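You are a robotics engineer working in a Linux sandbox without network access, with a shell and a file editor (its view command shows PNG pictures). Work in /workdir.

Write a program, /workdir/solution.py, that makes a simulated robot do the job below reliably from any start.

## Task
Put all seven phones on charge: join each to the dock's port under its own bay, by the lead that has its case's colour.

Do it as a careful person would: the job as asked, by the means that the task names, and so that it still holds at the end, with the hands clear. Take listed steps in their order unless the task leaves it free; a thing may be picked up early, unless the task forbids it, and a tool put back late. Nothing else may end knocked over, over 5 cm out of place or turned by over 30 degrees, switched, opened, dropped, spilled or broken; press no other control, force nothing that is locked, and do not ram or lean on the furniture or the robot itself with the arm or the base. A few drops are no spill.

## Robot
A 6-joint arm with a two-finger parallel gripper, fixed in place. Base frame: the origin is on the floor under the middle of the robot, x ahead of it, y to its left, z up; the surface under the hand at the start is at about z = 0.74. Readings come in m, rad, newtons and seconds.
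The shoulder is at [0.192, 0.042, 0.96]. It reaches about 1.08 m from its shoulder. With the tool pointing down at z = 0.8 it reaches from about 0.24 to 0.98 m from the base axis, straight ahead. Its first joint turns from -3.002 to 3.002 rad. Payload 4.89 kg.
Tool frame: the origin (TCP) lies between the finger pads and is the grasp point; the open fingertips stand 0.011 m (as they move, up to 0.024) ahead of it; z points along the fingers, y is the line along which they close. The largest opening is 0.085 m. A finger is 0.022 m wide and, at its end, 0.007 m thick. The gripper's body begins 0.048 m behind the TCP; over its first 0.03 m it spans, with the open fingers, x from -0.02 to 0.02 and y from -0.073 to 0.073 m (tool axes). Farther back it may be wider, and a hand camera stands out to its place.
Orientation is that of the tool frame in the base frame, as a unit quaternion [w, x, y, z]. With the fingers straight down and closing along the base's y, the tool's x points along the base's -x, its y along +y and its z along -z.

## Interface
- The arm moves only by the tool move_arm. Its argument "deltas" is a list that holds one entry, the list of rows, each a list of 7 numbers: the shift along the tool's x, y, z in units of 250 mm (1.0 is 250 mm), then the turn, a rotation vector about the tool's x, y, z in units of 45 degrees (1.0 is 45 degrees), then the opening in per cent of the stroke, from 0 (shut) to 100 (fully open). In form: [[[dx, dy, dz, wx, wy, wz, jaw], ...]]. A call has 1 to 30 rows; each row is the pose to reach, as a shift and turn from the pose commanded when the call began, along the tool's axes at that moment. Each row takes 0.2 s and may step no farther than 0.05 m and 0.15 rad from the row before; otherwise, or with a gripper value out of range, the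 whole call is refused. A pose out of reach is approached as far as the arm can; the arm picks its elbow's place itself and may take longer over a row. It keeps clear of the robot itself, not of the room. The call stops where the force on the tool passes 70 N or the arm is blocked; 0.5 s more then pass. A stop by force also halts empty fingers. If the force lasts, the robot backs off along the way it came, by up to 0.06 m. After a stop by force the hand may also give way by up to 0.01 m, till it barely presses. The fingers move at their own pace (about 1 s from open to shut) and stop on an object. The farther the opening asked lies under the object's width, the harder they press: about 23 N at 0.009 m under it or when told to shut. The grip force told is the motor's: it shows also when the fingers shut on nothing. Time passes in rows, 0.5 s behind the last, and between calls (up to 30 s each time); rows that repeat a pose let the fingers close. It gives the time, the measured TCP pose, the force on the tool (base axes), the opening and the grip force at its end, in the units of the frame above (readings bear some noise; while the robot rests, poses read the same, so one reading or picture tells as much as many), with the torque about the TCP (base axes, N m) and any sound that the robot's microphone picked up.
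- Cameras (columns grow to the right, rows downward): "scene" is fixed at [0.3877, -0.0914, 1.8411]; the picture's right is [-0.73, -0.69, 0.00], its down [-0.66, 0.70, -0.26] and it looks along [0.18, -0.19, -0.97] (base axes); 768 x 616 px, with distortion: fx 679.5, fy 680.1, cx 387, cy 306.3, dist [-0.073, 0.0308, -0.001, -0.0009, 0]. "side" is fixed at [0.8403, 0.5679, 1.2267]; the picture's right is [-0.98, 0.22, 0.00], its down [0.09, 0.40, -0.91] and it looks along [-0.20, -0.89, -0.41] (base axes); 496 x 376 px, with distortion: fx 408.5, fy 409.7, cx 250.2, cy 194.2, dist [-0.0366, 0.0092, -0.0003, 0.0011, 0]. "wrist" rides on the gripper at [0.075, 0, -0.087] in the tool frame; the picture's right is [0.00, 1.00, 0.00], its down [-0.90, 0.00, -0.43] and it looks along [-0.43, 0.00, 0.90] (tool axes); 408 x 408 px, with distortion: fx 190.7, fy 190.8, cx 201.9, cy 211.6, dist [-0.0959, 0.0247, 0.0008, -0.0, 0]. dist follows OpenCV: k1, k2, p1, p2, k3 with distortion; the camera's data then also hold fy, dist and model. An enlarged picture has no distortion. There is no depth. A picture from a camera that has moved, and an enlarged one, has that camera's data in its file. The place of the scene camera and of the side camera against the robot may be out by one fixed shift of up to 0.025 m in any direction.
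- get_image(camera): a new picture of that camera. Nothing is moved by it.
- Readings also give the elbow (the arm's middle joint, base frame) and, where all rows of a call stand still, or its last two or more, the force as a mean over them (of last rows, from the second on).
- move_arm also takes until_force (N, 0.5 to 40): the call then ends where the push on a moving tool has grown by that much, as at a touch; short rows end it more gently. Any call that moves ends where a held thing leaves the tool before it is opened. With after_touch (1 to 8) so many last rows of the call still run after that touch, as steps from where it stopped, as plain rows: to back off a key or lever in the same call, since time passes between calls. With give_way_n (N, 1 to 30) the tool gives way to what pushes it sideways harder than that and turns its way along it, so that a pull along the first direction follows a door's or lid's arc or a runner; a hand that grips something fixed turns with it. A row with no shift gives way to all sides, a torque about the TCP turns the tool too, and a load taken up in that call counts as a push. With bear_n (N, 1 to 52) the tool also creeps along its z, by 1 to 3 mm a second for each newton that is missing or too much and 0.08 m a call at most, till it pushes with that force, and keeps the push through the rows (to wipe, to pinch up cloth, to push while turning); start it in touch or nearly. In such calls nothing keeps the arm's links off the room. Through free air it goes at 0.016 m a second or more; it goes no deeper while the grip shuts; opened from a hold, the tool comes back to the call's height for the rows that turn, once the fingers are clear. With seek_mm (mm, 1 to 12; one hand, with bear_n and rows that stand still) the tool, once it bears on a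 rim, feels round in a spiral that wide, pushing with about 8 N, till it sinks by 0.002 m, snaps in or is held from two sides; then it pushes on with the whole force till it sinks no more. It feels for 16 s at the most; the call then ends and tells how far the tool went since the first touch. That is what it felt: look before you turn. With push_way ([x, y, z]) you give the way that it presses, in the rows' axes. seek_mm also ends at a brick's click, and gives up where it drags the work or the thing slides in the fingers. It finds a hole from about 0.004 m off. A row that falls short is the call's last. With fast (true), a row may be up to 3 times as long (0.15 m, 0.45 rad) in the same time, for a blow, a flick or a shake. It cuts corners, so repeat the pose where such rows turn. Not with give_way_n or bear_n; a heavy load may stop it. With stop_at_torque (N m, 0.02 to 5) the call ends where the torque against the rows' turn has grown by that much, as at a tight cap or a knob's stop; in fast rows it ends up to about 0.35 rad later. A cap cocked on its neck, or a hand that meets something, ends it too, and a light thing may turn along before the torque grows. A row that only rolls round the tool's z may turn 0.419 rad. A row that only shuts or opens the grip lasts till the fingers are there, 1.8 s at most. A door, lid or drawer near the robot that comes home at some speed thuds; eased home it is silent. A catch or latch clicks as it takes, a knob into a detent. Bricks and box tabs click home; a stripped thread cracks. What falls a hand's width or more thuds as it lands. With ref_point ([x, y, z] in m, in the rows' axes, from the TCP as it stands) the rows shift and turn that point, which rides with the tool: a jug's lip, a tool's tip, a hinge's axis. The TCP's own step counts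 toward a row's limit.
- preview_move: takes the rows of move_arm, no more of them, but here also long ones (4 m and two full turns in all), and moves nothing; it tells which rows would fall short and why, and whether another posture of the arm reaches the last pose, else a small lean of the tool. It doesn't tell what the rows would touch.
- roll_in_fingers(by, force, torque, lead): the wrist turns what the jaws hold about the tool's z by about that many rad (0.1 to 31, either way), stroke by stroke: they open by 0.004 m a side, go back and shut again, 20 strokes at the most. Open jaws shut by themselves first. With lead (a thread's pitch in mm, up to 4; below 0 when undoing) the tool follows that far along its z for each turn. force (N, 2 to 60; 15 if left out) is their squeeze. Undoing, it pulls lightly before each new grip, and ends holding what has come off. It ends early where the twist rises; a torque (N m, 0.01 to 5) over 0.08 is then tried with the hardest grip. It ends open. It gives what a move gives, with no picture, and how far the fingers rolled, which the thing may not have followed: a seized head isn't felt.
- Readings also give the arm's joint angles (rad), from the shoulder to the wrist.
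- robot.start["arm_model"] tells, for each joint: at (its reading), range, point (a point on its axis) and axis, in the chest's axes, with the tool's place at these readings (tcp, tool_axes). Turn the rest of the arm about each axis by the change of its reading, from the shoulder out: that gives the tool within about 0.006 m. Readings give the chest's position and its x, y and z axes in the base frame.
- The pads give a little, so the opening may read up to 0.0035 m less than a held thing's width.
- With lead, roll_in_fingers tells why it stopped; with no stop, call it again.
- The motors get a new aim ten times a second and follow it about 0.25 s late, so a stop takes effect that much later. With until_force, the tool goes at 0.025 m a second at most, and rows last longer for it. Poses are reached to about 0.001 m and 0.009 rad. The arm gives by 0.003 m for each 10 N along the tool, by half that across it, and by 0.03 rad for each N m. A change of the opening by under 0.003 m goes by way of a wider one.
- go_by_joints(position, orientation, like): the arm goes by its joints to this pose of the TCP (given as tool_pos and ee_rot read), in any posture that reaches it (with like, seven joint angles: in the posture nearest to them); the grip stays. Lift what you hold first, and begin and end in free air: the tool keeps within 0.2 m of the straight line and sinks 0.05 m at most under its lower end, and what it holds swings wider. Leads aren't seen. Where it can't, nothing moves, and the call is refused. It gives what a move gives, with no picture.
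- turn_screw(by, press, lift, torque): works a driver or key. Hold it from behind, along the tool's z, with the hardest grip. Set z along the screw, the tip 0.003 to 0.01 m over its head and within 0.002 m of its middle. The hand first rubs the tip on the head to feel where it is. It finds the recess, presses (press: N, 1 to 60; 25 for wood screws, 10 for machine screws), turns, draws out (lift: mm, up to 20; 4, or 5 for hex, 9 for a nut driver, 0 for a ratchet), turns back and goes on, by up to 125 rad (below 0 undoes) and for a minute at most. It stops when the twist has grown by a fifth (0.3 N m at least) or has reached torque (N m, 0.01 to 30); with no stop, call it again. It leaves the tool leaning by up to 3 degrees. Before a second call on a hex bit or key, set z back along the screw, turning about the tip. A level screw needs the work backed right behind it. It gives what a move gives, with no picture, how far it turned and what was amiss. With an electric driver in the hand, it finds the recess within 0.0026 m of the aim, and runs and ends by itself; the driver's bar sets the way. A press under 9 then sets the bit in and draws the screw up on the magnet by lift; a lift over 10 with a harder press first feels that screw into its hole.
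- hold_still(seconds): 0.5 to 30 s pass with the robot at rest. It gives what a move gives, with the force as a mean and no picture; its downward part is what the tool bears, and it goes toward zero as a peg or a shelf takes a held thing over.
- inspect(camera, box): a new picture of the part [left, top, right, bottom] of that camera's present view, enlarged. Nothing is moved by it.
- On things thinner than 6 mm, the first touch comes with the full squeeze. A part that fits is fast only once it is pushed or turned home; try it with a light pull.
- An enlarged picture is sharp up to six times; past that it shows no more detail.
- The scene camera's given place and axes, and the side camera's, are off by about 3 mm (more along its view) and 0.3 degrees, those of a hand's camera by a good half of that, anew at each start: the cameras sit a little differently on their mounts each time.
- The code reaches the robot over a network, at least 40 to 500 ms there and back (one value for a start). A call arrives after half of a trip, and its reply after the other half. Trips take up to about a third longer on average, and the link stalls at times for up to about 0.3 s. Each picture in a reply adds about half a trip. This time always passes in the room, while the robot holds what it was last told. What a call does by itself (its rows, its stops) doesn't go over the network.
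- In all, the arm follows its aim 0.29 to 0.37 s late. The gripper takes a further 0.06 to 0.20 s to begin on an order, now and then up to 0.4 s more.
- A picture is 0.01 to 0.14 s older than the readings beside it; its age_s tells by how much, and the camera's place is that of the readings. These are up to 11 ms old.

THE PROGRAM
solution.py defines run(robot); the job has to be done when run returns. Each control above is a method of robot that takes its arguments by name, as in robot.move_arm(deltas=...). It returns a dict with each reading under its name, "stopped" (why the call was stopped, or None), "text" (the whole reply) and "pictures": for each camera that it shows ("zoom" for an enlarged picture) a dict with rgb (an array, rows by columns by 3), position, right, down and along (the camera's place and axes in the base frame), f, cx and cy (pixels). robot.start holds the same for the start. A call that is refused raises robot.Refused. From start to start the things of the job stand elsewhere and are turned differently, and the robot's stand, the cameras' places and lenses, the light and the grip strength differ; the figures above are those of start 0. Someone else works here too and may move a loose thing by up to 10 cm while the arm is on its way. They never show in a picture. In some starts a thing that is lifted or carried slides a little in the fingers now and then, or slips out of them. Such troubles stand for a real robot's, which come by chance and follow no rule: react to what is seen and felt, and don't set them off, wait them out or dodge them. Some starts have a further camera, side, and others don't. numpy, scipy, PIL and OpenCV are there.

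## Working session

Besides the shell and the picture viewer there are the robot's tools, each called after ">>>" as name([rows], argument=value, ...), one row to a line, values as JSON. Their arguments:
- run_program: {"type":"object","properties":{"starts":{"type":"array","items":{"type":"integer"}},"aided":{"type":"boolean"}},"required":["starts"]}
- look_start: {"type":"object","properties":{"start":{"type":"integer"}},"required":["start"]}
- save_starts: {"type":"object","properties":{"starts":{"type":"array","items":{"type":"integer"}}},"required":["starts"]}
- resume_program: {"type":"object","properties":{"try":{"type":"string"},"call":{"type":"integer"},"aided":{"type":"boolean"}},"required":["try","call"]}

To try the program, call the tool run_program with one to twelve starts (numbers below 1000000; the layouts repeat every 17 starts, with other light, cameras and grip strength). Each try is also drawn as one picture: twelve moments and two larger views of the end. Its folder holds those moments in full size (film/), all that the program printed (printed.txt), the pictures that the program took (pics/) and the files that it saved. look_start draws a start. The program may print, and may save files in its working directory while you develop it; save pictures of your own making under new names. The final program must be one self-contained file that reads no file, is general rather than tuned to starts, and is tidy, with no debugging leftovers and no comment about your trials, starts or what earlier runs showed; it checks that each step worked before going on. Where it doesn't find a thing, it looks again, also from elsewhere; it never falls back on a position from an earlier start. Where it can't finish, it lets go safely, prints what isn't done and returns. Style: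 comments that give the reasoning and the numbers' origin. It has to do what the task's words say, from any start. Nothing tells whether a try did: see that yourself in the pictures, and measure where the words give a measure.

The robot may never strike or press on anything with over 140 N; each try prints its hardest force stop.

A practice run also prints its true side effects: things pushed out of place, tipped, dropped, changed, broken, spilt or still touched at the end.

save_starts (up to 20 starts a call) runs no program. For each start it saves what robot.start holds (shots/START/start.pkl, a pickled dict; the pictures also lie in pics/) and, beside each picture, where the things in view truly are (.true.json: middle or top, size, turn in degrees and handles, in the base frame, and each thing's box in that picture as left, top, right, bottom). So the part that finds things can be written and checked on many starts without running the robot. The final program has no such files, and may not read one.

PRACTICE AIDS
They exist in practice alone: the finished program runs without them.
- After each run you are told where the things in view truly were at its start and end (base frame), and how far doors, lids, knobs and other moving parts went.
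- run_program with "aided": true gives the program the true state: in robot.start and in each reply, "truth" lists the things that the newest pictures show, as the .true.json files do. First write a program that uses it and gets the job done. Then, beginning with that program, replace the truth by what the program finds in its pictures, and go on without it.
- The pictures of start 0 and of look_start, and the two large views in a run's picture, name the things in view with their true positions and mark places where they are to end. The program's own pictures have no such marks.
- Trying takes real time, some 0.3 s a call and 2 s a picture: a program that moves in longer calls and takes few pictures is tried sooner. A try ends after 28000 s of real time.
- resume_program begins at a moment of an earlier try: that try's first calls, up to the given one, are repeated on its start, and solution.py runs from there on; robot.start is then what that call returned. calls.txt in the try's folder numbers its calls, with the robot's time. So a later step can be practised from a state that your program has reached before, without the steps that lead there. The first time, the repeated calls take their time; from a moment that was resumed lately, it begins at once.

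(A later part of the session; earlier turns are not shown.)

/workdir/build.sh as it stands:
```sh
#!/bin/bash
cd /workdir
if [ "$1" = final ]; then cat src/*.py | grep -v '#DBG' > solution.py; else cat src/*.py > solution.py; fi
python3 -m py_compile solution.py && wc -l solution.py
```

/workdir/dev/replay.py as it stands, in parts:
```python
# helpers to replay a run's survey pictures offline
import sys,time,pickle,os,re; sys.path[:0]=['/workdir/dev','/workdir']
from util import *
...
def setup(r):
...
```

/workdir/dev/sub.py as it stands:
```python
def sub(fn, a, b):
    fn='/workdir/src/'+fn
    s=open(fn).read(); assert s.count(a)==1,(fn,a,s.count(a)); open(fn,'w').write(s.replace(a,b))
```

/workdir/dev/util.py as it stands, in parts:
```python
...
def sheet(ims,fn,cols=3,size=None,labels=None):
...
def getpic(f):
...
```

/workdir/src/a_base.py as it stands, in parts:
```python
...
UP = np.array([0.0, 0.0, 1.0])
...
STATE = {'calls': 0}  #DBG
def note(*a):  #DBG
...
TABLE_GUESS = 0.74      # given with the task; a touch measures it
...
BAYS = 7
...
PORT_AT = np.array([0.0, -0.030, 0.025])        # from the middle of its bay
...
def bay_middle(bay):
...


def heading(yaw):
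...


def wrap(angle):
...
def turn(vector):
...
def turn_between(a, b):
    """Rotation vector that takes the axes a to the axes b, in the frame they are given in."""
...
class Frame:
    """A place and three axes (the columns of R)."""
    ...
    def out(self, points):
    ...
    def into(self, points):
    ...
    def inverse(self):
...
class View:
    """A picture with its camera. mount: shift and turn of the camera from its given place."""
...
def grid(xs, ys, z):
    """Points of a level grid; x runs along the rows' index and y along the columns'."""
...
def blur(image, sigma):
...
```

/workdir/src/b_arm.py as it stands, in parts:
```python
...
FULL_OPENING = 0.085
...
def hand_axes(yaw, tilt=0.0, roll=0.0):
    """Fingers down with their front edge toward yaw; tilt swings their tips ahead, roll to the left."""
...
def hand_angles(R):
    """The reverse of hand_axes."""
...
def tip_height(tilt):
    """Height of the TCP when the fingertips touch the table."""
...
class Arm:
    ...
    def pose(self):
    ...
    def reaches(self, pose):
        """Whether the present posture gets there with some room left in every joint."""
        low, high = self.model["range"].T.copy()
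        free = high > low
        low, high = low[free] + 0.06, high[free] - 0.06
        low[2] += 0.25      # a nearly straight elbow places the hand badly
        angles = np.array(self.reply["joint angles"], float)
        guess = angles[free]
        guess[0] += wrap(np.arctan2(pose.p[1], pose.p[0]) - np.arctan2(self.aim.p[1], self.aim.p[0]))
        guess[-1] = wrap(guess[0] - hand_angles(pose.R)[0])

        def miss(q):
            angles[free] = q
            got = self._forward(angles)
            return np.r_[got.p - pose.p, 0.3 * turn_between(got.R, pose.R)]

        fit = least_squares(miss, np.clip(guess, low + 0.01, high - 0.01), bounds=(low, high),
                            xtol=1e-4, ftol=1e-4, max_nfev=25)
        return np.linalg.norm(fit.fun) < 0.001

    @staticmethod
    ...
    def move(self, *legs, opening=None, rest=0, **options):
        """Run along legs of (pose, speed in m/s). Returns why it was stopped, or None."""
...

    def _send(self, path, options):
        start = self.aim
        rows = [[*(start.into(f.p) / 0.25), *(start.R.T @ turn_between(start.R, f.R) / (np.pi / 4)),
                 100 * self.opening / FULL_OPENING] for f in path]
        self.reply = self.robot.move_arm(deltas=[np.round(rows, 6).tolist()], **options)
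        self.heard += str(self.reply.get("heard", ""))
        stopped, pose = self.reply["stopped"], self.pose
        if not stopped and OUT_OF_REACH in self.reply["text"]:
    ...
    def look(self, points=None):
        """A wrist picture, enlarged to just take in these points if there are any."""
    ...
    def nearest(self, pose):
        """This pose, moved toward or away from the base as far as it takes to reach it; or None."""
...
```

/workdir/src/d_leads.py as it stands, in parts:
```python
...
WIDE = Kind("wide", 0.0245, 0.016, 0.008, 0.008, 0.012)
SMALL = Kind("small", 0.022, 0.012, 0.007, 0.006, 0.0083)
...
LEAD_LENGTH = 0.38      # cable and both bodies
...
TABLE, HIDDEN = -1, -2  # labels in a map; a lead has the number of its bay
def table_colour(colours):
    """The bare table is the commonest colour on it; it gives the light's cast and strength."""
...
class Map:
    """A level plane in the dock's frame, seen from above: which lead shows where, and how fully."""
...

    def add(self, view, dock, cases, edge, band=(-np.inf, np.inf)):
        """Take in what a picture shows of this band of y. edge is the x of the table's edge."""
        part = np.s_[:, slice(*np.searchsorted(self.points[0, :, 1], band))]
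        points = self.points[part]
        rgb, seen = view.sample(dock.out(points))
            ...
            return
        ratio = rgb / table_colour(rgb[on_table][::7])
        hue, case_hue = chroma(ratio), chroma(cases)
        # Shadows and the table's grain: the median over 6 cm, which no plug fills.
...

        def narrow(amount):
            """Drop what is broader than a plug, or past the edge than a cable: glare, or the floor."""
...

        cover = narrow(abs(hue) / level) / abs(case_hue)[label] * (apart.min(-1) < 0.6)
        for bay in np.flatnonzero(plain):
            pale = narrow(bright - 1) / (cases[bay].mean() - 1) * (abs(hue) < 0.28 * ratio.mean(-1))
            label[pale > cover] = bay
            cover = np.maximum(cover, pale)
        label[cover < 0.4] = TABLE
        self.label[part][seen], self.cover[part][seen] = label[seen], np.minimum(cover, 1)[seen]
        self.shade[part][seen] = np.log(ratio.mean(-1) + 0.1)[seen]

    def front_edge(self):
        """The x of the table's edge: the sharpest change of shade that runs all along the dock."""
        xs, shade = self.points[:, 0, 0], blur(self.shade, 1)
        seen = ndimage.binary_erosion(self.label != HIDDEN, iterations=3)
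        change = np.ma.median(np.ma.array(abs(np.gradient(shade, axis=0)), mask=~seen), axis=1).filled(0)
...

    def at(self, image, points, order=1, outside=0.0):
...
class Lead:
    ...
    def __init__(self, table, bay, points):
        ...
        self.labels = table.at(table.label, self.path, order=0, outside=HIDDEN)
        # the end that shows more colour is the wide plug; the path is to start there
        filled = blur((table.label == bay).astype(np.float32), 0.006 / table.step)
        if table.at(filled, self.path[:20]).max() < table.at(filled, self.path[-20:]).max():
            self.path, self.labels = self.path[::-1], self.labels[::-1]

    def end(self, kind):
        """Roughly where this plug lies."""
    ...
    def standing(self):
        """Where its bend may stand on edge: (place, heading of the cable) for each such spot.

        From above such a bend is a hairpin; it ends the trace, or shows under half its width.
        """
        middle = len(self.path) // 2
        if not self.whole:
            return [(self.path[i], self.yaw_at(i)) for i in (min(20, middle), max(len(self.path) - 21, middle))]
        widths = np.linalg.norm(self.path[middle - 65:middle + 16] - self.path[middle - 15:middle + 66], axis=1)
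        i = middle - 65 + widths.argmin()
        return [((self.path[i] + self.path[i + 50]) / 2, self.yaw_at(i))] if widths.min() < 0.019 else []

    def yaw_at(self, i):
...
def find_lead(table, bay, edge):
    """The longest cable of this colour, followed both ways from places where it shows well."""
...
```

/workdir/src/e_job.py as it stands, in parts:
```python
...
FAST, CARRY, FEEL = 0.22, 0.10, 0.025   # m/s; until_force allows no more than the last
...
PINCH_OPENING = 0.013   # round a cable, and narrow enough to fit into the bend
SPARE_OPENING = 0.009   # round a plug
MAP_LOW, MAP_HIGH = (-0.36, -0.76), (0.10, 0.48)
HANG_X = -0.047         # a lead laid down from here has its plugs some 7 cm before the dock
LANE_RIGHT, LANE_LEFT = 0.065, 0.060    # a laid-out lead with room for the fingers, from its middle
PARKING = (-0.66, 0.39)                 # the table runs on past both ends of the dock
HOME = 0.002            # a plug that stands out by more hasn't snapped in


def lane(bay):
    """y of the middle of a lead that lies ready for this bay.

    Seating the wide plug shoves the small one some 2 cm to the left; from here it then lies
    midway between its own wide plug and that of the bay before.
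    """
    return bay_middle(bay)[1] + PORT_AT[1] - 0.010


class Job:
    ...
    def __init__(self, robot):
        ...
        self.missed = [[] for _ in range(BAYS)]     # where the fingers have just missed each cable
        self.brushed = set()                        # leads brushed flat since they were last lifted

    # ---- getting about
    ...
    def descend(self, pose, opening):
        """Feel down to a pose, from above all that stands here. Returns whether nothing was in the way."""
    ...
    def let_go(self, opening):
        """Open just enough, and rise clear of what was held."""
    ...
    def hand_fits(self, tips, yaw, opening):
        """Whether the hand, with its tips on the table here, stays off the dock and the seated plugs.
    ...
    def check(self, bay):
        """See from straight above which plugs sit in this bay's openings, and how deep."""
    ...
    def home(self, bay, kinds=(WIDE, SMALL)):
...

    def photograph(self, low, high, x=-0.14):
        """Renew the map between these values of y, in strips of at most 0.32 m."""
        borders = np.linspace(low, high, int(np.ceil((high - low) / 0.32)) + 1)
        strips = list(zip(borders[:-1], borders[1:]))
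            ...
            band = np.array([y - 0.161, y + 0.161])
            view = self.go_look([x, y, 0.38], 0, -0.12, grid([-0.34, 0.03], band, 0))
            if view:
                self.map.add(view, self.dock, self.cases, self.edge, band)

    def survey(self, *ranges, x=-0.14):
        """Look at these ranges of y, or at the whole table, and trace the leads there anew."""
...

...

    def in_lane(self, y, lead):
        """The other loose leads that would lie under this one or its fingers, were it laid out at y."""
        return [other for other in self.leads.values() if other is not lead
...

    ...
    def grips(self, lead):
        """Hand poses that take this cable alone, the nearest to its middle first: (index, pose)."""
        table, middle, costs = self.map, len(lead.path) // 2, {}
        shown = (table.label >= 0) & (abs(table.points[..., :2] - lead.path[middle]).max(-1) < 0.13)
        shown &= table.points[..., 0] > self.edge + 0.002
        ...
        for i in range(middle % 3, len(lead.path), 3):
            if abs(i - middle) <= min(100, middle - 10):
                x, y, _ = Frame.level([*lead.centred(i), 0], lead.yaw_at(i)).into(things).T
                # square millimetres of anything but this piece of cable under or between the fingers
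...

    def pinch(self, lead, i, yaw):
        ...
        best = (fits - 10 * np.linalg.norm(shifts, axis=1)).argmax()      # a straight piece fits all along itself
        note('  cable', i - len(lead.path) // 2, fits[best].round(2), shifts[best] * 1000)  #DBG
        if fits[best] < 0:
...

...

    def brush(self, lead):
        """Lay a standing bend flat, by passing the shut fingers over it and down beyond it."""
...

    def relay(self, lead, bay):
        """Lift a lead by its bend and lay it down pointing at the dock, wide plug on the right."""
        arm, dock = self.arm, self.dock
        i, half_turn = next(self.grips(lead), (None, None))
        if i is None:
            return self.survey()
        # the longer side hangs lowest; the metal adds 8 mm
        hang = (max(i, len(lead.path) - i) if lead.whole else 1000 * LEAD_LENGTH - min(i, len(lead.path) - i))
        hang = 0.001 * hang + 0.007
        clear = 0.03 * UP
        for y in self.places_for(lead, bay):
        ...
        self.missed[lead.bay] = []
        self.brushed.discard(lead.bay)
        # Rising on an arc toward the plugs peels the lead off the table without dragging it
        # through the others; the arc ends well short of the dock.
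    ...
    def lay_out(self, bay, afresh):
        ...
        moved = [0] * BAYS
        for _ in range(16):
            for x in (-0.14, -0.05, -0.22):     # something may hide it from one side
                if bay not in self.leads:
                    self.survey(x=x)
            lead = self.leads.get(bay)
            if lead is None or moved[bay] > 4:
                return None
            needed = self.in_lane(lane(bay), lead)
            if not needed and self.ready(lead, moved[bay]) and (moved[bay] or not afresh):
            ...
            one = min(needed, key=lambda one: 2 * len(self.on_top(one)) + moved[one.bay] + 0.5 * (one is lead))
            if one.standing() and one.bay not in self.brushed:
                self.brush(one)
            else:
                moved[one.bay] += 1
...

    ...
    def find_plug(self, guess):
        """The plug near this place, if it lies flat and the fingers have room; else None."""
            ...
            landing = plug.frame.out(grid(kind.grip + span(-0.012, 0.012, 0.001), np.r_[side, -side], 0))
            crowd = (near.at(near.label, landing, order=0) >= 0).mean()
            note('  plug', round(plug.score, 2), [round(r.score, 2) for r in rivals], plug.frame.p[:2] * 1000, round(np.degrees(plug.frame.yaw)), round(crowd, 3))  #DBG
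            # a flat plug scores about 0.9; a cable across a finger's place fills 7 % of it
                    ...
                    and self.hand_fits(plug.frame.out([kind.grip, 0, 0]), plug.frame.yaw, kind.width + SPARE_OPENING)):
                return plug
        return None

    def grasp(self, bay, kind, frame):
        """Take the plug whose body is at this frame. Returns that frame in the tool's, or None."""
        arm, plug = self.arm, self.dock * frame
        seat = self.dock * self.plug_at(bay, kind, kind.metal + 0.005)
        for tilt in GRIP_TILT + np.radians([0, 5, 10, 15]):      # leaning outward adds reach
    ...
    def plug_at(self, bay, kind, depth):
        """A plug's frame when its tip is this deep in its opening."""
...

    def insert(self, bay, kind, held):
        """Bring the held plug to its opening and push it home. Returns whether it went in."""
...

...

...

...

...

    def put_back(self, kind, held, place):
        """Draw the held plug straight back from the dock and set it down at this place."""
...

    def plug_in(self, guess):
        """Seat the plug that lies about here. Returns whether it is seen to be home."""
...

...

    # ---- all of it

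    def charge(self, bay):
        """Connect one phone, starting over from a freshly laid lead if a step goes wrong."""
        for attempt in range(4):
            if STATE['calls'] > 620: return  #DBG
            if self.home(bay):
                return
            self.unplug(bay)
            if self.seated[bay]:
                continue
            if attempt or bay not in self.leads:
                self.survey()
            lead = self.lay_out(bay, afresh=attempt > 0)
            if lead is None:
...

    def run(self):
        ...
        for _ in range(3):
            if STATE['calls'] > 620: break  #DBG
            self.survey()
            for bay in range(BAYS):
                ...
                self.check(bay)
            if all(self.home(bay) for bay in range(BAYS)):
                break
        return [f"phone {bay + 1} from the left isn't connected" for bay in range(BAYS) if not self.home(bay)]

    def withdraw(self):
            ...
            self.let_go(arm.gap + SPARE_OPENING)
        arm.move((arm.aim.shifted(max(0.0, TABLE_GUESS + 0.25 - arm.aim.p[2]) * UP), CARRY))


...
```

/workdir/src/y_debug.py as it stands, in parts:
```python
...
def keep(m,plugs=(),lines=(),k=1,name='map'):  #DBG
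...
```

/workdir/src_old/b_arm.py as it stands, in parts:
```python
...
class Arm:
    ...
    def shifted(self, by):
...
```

```bash
cd /workdir && rm -rf src_old && cp -r src src_old && cat > /tmp/e.py <<'E'
import sys; sys.path[:0]=['/workdir/dev']
from sub import sub
# ---- map: clipped white, blind glare
sub('d_leads.py','''        ratio = rgb / table_colour(rgb[on_table][::7])
''','''        table = table_colour(rgb[on_table][::7])
        ratio = rgb / table
''')
sub('d_leads.py','''        for bay in np.flatnonzero(plain):
            pale = narrow(bright - 1) / (cases[bay].mean() - 1) * (abs(hue) < 0.28 * ratio.mean(-1))
            label[pale > cover] = bay
            cover = np.maximum(cover, pale)
        label[cover < 0.4] = TABLE
''','''        # Pictures clip at 255: white then reads less than it is, and in glare it can't be told at all.
        glare = level * table.mean() > 238
        for bay in np.flatnonzero(plain):
            pale = narrow(np.where(rgb.mean(-1) > 248, 1, (bright - 1) / (cases[bay].mean() - 1)))
            pale *= (abs(hue) < 0.28 * ratio.mean(-1)) & ~glare
            label[pale > cover] = bay
            cover = np.maximum(cover, pale)
        label[cover < 0.4] = TABLE
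        seen &= ~(glare & (label == TABLE))
''')
sub('d_leads.py','''    def add(self, view, dock, cases, edge, band=(-np.inf, np.inf)):
        """Take in what a picture shows of this band of y. edge is the x of the table's edge."""
        part = np.s_[:, slice(*np.searchsorted(self.points[0, :, 1], band))]
''','''    def part(self, band):
        return np.s_[:, slice(*np.searchsorted(self.points[0, :, 1], band))]

    def forget(self, band):
        self.label[self.part(band)] = HIDDEN

    def add(self, view, dock, cases, edge, band=(-np.inf, np.inf)):
        """Take in what a picture shows of this band of y. edge is the x of the table's edge."""
        part = self.part(band)
''')
# ---- lead: ends and middle
sub('d_leads.py','''        # the end that shows more colour is the wide plug; the path is to start there
        filled = blur((table.label == bay).astype(np.float32), 0.006 / table.step)
        if table.at(filled, self.path[:20]).max() < table.at(filled, self.path[-20:]).max():
            self.path, self.labels = self.path[::-1], self.labels[::-1]
''','''        # The path is to start at the wide plug. That fills 0.78 of a 6 mm blur, the small one 0.64
        # and a cable 0.24; what other leads hide counts half.
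        own, leads = [blur(mask.astype(np.float32), 0.006 / table.step) for mask in (table.label == bay, table.label >= 0)]
        ends = [table.at(own / (1 - 0.5 * (leads - own)), end).max() for end in (self.path[:20], self.path[-20:])]
        if ends[0] < ends[1]:
            self.path, self.labels = self.path[::-1], self.labels[::-1]
        # of a trace that breaks off, the lead's middle may lie beyond the end
        self.broken = not self.whole and (min(ends) < 0.52 or len(fine) < 250)
        self.middle = round(500 * LEAD_LENGTH) if self.broken else len(fine) // 2
''')
sub('d_leads.py','''        """Where its bend may stand on edge: (place, heading of the cable) for each such spot.

        From above such a bend is a hairpin; it ends the trace, or shows under half its width.
        """
        middle = len(self.path) // 2
        if not self.whole:
            return [(self.path[i], self.yaw_at(i)) for i in (min(20, middle), max(len(self.path) - 21, middle))]
        widths = np.linalg.norm(self.path[middle - 65:middle + 16] - self.path[middle - 15:middle + 66], axis=1)
        i = middle - 65 + widths.argmin()
        return [((self.path[i] + self.path[i + 50]) / 2, self.yaw_at(i))] if widths.min() < 0.019 else []
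''','''        """Where its bend may stand on edge: (place, heading of the cable), or None.

        From above such a bend is a hairpin; it ends the trace, or shows under half its width.
        """
        if self.broken:
            i = max(len(self.path) - 21, 0)
            return self.path[i], self.yaw_at(i)
        near = np.arange(self.middle - 65, self.middle + 16)
        widths = np.linalg.norm(self.path[near] - self.path[near + 50], axis=1)
        i = near[widths.argmin()]
        return ((self.path[i] + self.path[i + 50]) / 2, self.yaw_at(i)) if widths.min() < 0.019 else None
''')
# ---- arm: the body
sub('b_arm.py','''        return np.linalg.norm(fit.fun) < 0.001
''','''        if np.linalg.norm(fit.fun) > 0.001:
            return False
        # The model lacks the robot's body, which is in the way close by and once the first joint
        # has swung some 1.9 rad; there the robot itself is asked.
        if abs(fit.x[0]) < 1.75 and np.hypot(*pose.p[:2]) > 0.38:
            return True
        level = hand_angles(self.aim.R)[0] - hand_angles(pose.R)[0]
        STATE['calls'] += 1  #DBG
        return "body" not in self.robot.preview_move(deltas=self._rows([Frame(pose.p, turn(level * UP) @ pose.R)]))["text"]
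''')
sub('b_arm.py','''    def _send(self, path, options):
        start = self.aim
        rows = [[*(start.into(f.p) / 0.25), *(start.R.T @ turn_between(start.R, f.R) / (np.pi / 4)),
                 100 * self.opening / FULL_OPENING] for f in path]
        self.reply = self.robot.move_arm(deltas=[np.round(rows, 6).tolist()], **options)
''','''    def _rows(self, path):
        rows = [[*(self.aim.into(f.p) / 0.25), *(self.aim.R.T @ turn_between(self.aim.R, f.R) / (np.pi / 4)),
                 100 * self.opening / FULL_OPENING] for f in path]
        return [np.round(rows, 6).tolist()]

    def _send(self, path, options):
        start = self.aim
        self.reply = self.robot.move_arm(deltas=self._rows(path), **options)
''')
# ---- job
sub('e_job.py','MAP_LOW, MAP_HIGH = (-0.36, -0.76), (0.10, 0.48)\n','''MAP_LOW, MAP_HIGH = (-0.36, -0.76), (0.14, 0.52)
SURVEY_X = -0.14        # from above here one picture takes in all from the table's edge to the dock
OTHER_X = (-0.03, -0.30)                # from these the glare and the floor fall elsewhere
''')
sub('e_job.py','LANE_RIGHT, LANE_LEFT = 0.065, 0.060    # a laid-out lead with room for the fingers, from its middle','LANE_RIGHT, LANE_LEFT = 0.065, 0.088    # from a lane\'s middle: what its plugs and the fingers need')
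sub('e_job.py','''HOME = 0.002            # a plug that stands out by more hasn't snapped in


def lane(bay):
    """y of the middle of a lead that lies ready for this bay.

    Seating the wide plug shoves the small one some 2 cm to the left; from here it then lies
    midway between its own wide plug and that of the bay before.
    """
    return bay_middle(bay)[1] + PORT_AT[1] - 0.010

''','''HOME = 0.002            # a plug that stands out by more hasn't snapped in
PATIENCE = 3600         # seconds after which nothing new is begun; the job takes about 1000

''')
sub('e_job.py','''        self.brushed = set()                        # leads brushed flat since they were last lifted
''','''        self.examined = set()                       # doubtful leads looked into since one was last moved
        self.dodge = [0.0] * BAYS                   # shift of each lane, away from a neighbour's cable
''')
sub('e_job.py','''    def photograph(self, low, high, x=-0.14):
        """Renew the map between these values of y, in strips of at most 0.32 m."""
''','''    def photograph(self, low, high, x=SURVEY_X):
        """Renew the map between these values of y, in strips of at most 0.32 m; other views add to it."""
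''')
sub('e_job.py','''grid([-0.34, 0.03], band, 0))
            if view:
''','''grid([x - 0.2, x + 0.17], band, 0))
            if view:
                if x == SURVEY_X:
                    self.map.forget(band)
''')
sub('e_job.py','def survey(self, *ranges, x=-0.14):','def survey(self, *ranges, x=SURVEY_X):')
sub('e_job.py','''    def in_lane(self, y, lead):
''','''    def lane(self, bay):
        """y of the middle of a lead that lies ready for this bay.

        Seating the wide plug shoves the small one some 2 cm to the left; from here it then lies
        midway between its own wide plug and that of the bay before.
        """
        return bay_middle(bay)[1] + PORT_AT[1] - 0.010 + self.dodge[bay]

    def in_lane(self, y, lead):
''')
s=open('/workdir/src/e_job.py').read()
import re
s=re.sub(r'(?<![\w.])(?<!def )lane\(', 'self.lane(', s)
open('/workdir/src/e_job.py','w').write(s)
sub('e_job.py','''        table, middle, costs = self.map, len(lead.path) // 2, {}
''','''        table, middle, costs = self.map, min(lead.middle, len(lead.path) - 11), {}
''')
sub('e_job.py','''            if abs(i - middle) <= min(100, middle - 10):
''','''            if abs(i - middle) <= 100 and 10 <= i < len(lead.path) - 10:
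''')
sub('e_job.py',"note('  cable', i - len(lead.path) // 2,","note('  cable', i - lead.middle,")
sub('e_job.py','-LANE_RIGHT - 0.06 < y - self.lane(b) < LANE_LEFT + 0.06','-LANE_RIGHT - 0.06 < y - self.lane(b) < LANE_LEFT + 0.055')
s=open('/workdir/src/e_job.py').read()
a=s.index('    def brush(self, lead):'); b=s.index('    def relay(self, lead, bay):')
s=s[:a]+'''    def brush(self, place, yaw):
        """Lay a standing bend flat, by passing the shut fingers over it and down beyond it."""
        arm, yaw = self.arm, wrap(2 * yaw) / 2
        across = np.array([*place, tip_height(0)]) + np.outer([-0.035, 0.02, 0.055], heading(yaw + np.pi / 2))
        # the loop stands at least 35 mm high; a lying plug is 8 mm
        path = [self.dock * Frame(point + up * UP, hand_axes(yaw)) for point, up in zip(across, (0.026, 0.022, 0.01))]
        note('BRUSH', place * 1000, round(np.degrees(yaw)))  #DBG
        if (all(self.hand_fits(point, yaw, 0) for point in across) and all(map(arm.reaches, path))
                and self.descend(path[0], PINCH_OPENING / 2)):
            arm.move(*[(pose, FEEL) for pose in path[1:]], until_force=5)

    def examine(self, lead):
        """A lead gripped off its middle gets a lasting kink, so first get to see all of it, lying flat."""
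        self.examined.add(lead.bay)
        for x in (*OTHER_X, SURVEY_X):
            note('EXAMINE', lead.bay, x, len(lead.path), lead.middle)  #DBG
            if x == SURVEY_X and lead.standing():
                self.brush(*lead.standing())
                self.survey(lead.sides)
            elif x != SURVEY_X and not lead.whole:
                self.survey(lead.sides, x=x)
            lead = self.leads.get(lead.bay, lead)

'''+s[b:]
open('/workdir/src/e_job.py','w').write(s)
sub('e_job.py','''        i, half_turn = next(self.grips(lead), (None, None))
        if i is None:
            return self.survey()
        # the longer side hangs lowest; the metal adds 8 mm
        hang = (max(i, len(lead.path) - i) if lead.whole else 1000 * LEAD_LENGTH - min(i, len(lead.path) - i))
        hang = 0.001 * hang + 0.007
''','''        self.examined.clear()
        i, half_turn = next(self.grips(lead), (None, None))
        if i is None:
            return self.survey()
        hang = LEAD_LENGTH / 2 + 0.001 * abs(i - lead.middle) + WIDE.metal      # of the longer side
''')
sub('e_job.py','''        self.brushed.discard(lead.bay)
''','')
sub('e_job.py','''        for _ in range(16):
            for x in (-0.14, -0.05, -0.22):     # something may hide it from one side
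                if bay not in self.leads:
                    self.survey(x=x)
            lead = self.leads.get(bay)
            if lead is None or moved[bay] > 4:
                return None
''','''        while sum(moved) < 14 and moved[bay] < 6 and self.in_time():
            for x in (SURVEY_X, *OTHER_X):
                if bay not in self.leads:
                    self.survey(x=x)
            lead = self.leads.get(bay)
            if lead is None:
                break
''')
sub('e_job.py','''            if one.standing() and one.bay not in self.brushed:
                self.brush(one)
''','''            if (not one.whole or one.standing()) and one.bay not in self.examined:
                self.examine(one)
''')
sub('e_job.py','''            crowd = (near.at(near.label, landing, order=0) >= 0).mean()
''','''            taken = near.at(near.label, landing, order=0) >= 0
            crowd = taken.mean()
''')
sub('e_job.py','''                return plug
        return None
''','''                return plug
            if plug.score > 0.6 and crowd >= 0.03:
                away = np.sign(plug.frame.p[1] - landing[taken][:, 1].mean())
                self.dodge[guess.bay] = np.clip(self.dodge[guess.bay] + 0.01 * away, -0.02, 0.03)
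                break
        return None
''')
s=open('/workdir/src/e_job.py').read()
a=s.index('    def insert(self, bay, kind, held):'); b=s.index('    def put_back(')
s=s[:a]+'''    def hand_at(self, bay, kind, held, depth):
        return self.dock * self.plug_at(bay, kind, depth) * held.inverse()

    def bring(self, bay, kind, held):
        """Carry the held plug to just before its opening. Returns whether it is still held there."""
        arm, ahead = self.arm, self.hand_at(bay, kind, held, -0.02)
        way = (ahead.p - arm.aim.p) * [1, 1, 0]
        # up first, so that the cable lifts off instead of sweeping the other plug round
        stopped = arm.move((arm.aim.shifted(0.01 * UP), 0.03), (ahead.shifted(0.004 * UP - 0.6 * way), 0.06),
                           (ahead, 0.05), (self.hand_at(bay, kind, held, -0.008), 0.01))
        return not stopped and arm.gap > kind.width - 0.003

    def push(self, bay, kind, held):
        """Push the held plug home, feeling for the opening if it meets the rim. Returns whether it went in."""
        arm, inward, mouth = self.arm, self.dock.R[:, 0], self.hand_at(bay, kind, held, 0).p
        arm.move((self.hand_at(bay, kind, held, kind.metal + 0.005), 0.005), until_force=14)    # it snaps at 10 N
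        note('  push', self.dock.R.T @ (arm.pose.p - mouth) * 1000, self.dock.R.T @ arm.force, arm.heard, arm.gap)  #DBG
        if "snap" not in arm.heard and arm.gap > kind.width - 0.003:
            self.look_in_hand()  #DBG
            arm.move(rest=3, bear_n=16, seek_mm=4, push_way=(arm.aim.R.T @ inward).tolist())
            note('  push', self.dock.R.T @ (arm.pose.p - mouth) * 1000, self.dock.R.T @ arm.force, arm.heard, arm.gap)  #DBG
        return "snap" in arm.heard or (arm.pose.p - mouth) @ inward > kind.metal - 0.001

    def look_in_hand(self):  #DBG
        return self.arm.look(self.arm.pose.out(grid([-0.036, 0.022], [-0.02, 0.02], 0.02)))  #DBG

'''+s[b:]
a=s.index('    def plug_in(self, guess):'); b=s.index('    # ---- all of it')
s=s[:a]+'''    def grasp_seated(self, bay, kind):
        return self.grasp(bay, kind, self.plug_at(bay, kind, kind.metal - self.seated[bay][kind]))

    def plug_in(self, guess):
        """Seat the plug that lies about here. Returns whether it is seen to be home."""
        bay, kind = guess.bay, guess.kind
        for _ in range(3):
            note('PLUG', bay, kind.name, guess.frame.p[:2] * 1000)  #DBG
            if kind in self.seated[bay]:
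                # a plug that slid back in the fingers is only part way in, and needs a fresh grip
                held = self.grasp_seated(bay, kind)
                if held:
                    self.push(bay, kind, held)
            else:
                plug = self.find_plug(guess)
                if plug is None:
                    break
                held = self.grasp(bay, kind, plug.frame)
                if held and not (self.bring(bay, kind, held) and self.push(bay, kind, held)) and self.arm.gap > 0.002:
                    self.put_back(kind, held, plug.frame.p)
            self.let_go(kind.width + SPARE_OPENING)
            self.check(bay)
            if self.home(bay, [kind]):
                return True
        return False

    def unplug(self, bay):
        """Undo a half-done bay; the small plug goes first, as it stands in the hand's way to the wide one."""
        for kind, aside in ((SMALL, 0.03), (WIDE, -0.03)):
            if kind in self.seated[bay] and (kind is SMALL or SMALL not in self.seated[bay]):
                note('UNPLUG', bay, kind.name)  #DBG
                held = self.grasp_seated(bay, kind)
                if held:
                    self.put_back(kind, held, [-0.085, self.lane(bay) + aside])
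                self.let_go(kind.width + SPARE_OPENING)
                self.check(bay)

'''+s[b:]
open('/workdir/src/e_job.py','w').write(s)
sub('e_job.py','''    def charge(self, bay):
        """Connect one phone, starting over from a freshly laid lead if a step goes wrong."""
        for attempt in range(4):
            if STATE['calls'] > 620: return  #DBG
            if self.home(bay):
                return
            self.unplug(bay)
            if self.seated[bay]:
                continue
            if attempt or bay not in self.leads:
                self.survey()
''','''    def in_time(self):
        if STATE['calls'] > 760: return False  #DBG
        return self.arm.reply["clock"] - self.arm.robot.start["clock"] < PATIENCE

    def charge(self, bay):
        """Connect one phone, starting over from a freshly laid lead if a step goes wrong."""
        if bay + 1 < BAYS and self.seated[bay + 1]:
            self.dodge[bay] = 0.018     # the next phone's cable hangs over the lane's right side
        for attempt in range(5):
            if self.home(bay) or not self.in_time():
                return
            self.unplug(bay)
            if self.seated[bay]:
                continue
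            if attempt:
                self.survey()
''')
sub('e_job.py',"""            if STATE['calls'] > 620: break  #DBG
""","")
sub('e_job.py','''            if all(self.home(bay) for bay in range(BAYS)):
''','''            if all(self.home(bay) for bay in range(BAYS)) or not self.in_time():
''')
sub('e_job.py','''        arm.move((arm.aim.shifted(max(0.0, TABLE_GUESS + 0.25 - arm.aim.p[2]) * UP), CARRY))
''','''        clear = arm.aim.shifted(max(0.0, TABLE_GUESS + 0.25 - arm.aim.p[2]) * UP)
        arm.move((arm.nearest(clear) or clear, CARRY))
''')
E
python3 /tmp/e.py && ./build.sh && grep -n "lane(" src/e_job.py | head -30; python3 -c "
import pickle; s=pickle.load(open('/workdir/shots/0/start.pkl','rb')); print(list(s))"
```

```text
1394 solution.py
219:    def lane(self, bay):
227:    def in_lane(self, y, lead):
242:        wide, small, y = lead.end(WIDE).frame, lead.end(SMALL).frame, self.lane(lead.bay)
306:        if lead.bay == bay and not self.in_lane(self.lane(bay), lead):
307:            return [self.lane(bay)]
311:            return -LANE_RIGHT - 0.06 < y - self.lane(b) < LANE_LEFT + 0.055
315:            return (sum(0.6 + (other.bay < lead.bay) for other in self.in_lane(y, lead))
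316:                    + any(covers(y, b) for b in waiting if b < lead.bay) + 0.5 * abs(y - self.lane(lead.bay)))
401:            needed = self.in_lane(self.lane(bay), lead)
530:                    self.put_back(kind, held, [-0.085, self.lane(bay) + aside])
['stopped', 'text', 'clock', 'tool_pos', 'ee_rot', 'ft_force', 'moment', 'finger_gap', 'grasp_force', 'joint angles', 'elbow', 'chest position', 'chest axes', 'pictures', 'arm_model']
```

```bash
cd /workdir && cat > /tmp/e.py <<'E'
import sys; sys.path[:0]=['/workdir/dev']
from sub import sub
sub('e_job.py','near.at(near.label, landing, order=0) >= 0','near.at(near.label, landing, order=0, outside=HIDDEN) >= 0')
sub('d_leads.py','''        seen &= ~(glare & (label == TABLE))
        self.label[part][seen], self.cover[part][seen] = label[seen], np.minimum(cover, 1)[seen]
        self.shade[part][seen] = np.log(ratio.mean(-1) + 0.1)[seen]
''','''        self.shade[part][seen] = np.log(ratio.mean(-1) + 0.1)[seen]
        seen &= ~(glare & (label == TABLE))
        self.label[part][seen], self.cover[part][seen] = label[seen], np.minimum(cover, 1)[seen]
''')
sub('d_leads.py','ndimage.binary_erosion(self.label != HIDDEN, iterations=3)','ndimage.binary_erosion(self.shade != 0, iterations=3)')
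E
python3 /tmp/e.py && ./build.sh && cat > dev/t_map3.py <<'E'
# replay single survey pictures: t_map3.py cols run:call,call ...
import sys; sys.path[:0]=['/workdir/dev']
from replay import *
ims=[];lb=[]
for a in sys.argv[2:]:
    r,cs=a.split(':'); dock,cases,S,B=setup(r)
    for c in cs.split(','):
        c=min(S,key=lambda k:abs(k-int(c)))
        v=View(getpic(S[c])); y=dock.into(v.camera.p)[1]
        m=Map((-.36,y-.2),(.06,y+.2),.001); m.add(v,dock,cases,-.29,(y-.161,y+.161))
        L=[l for l in (find_lead(m,b,-.29) for b in range(7)) if l]
        print(r,c,[(l.bay,len(l.path),l.middle) for l in L])
        keep(m,[l.end(k) for l in L for k in (WIDE,SMALL)],[l.path for l in L],name='t'); ims.append(cv2.imread('t_000.png')[:,:,::-1]); lb.append(f'{r[4:]}:{c}')
sheet(ims,'s',int(sys.argv[1]),None,lb)
E
python3 dev/t_map3.py 4 016_start8:22,24,139,173,194,215,270,284,299,509,532,552
```

```text
1394 solution.py
016_start8 22 [(0, 377, 188), (3, 373, 186), (4, 381, 190), (6, 197, 190)]
016_start8 24 [(5, 381, 190), (6, 185, 190)]
016_start8 141 [(1, 365, 182), (2, 381, 190), (3, 197, 190)]
016_start8 173 [(2, 85, 190), (3, 377, 188), (6, 381, 190)]
016_start8 194 [(1, 193, 190), (2, 361, 180), (3, 377, 188), (6, 157, 190)]
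016_start8 215 [(1, 193, 190), (2, 361, 180), (3, 381, 190), (6, 145, 190)]
016_start8 270 [(1, 177, 190), (2, 361, 180), (3, 377, 188), (6, 245, 190)]
016_start8 284 [(3, 141, 190), (5, 241, 190)]
016_start8 299 [(2, 361, 180)]
016_start8 509 [(3, 377, 188)]
016_start8 532 [(2, 365, 182), (3, 405, 202), (4, 361, 180), (5, 101, 190)]
016_start8 552 [(1, 201, 190), (2, 361, 180), (3, 381, 190), (4, 365, 182)]
```

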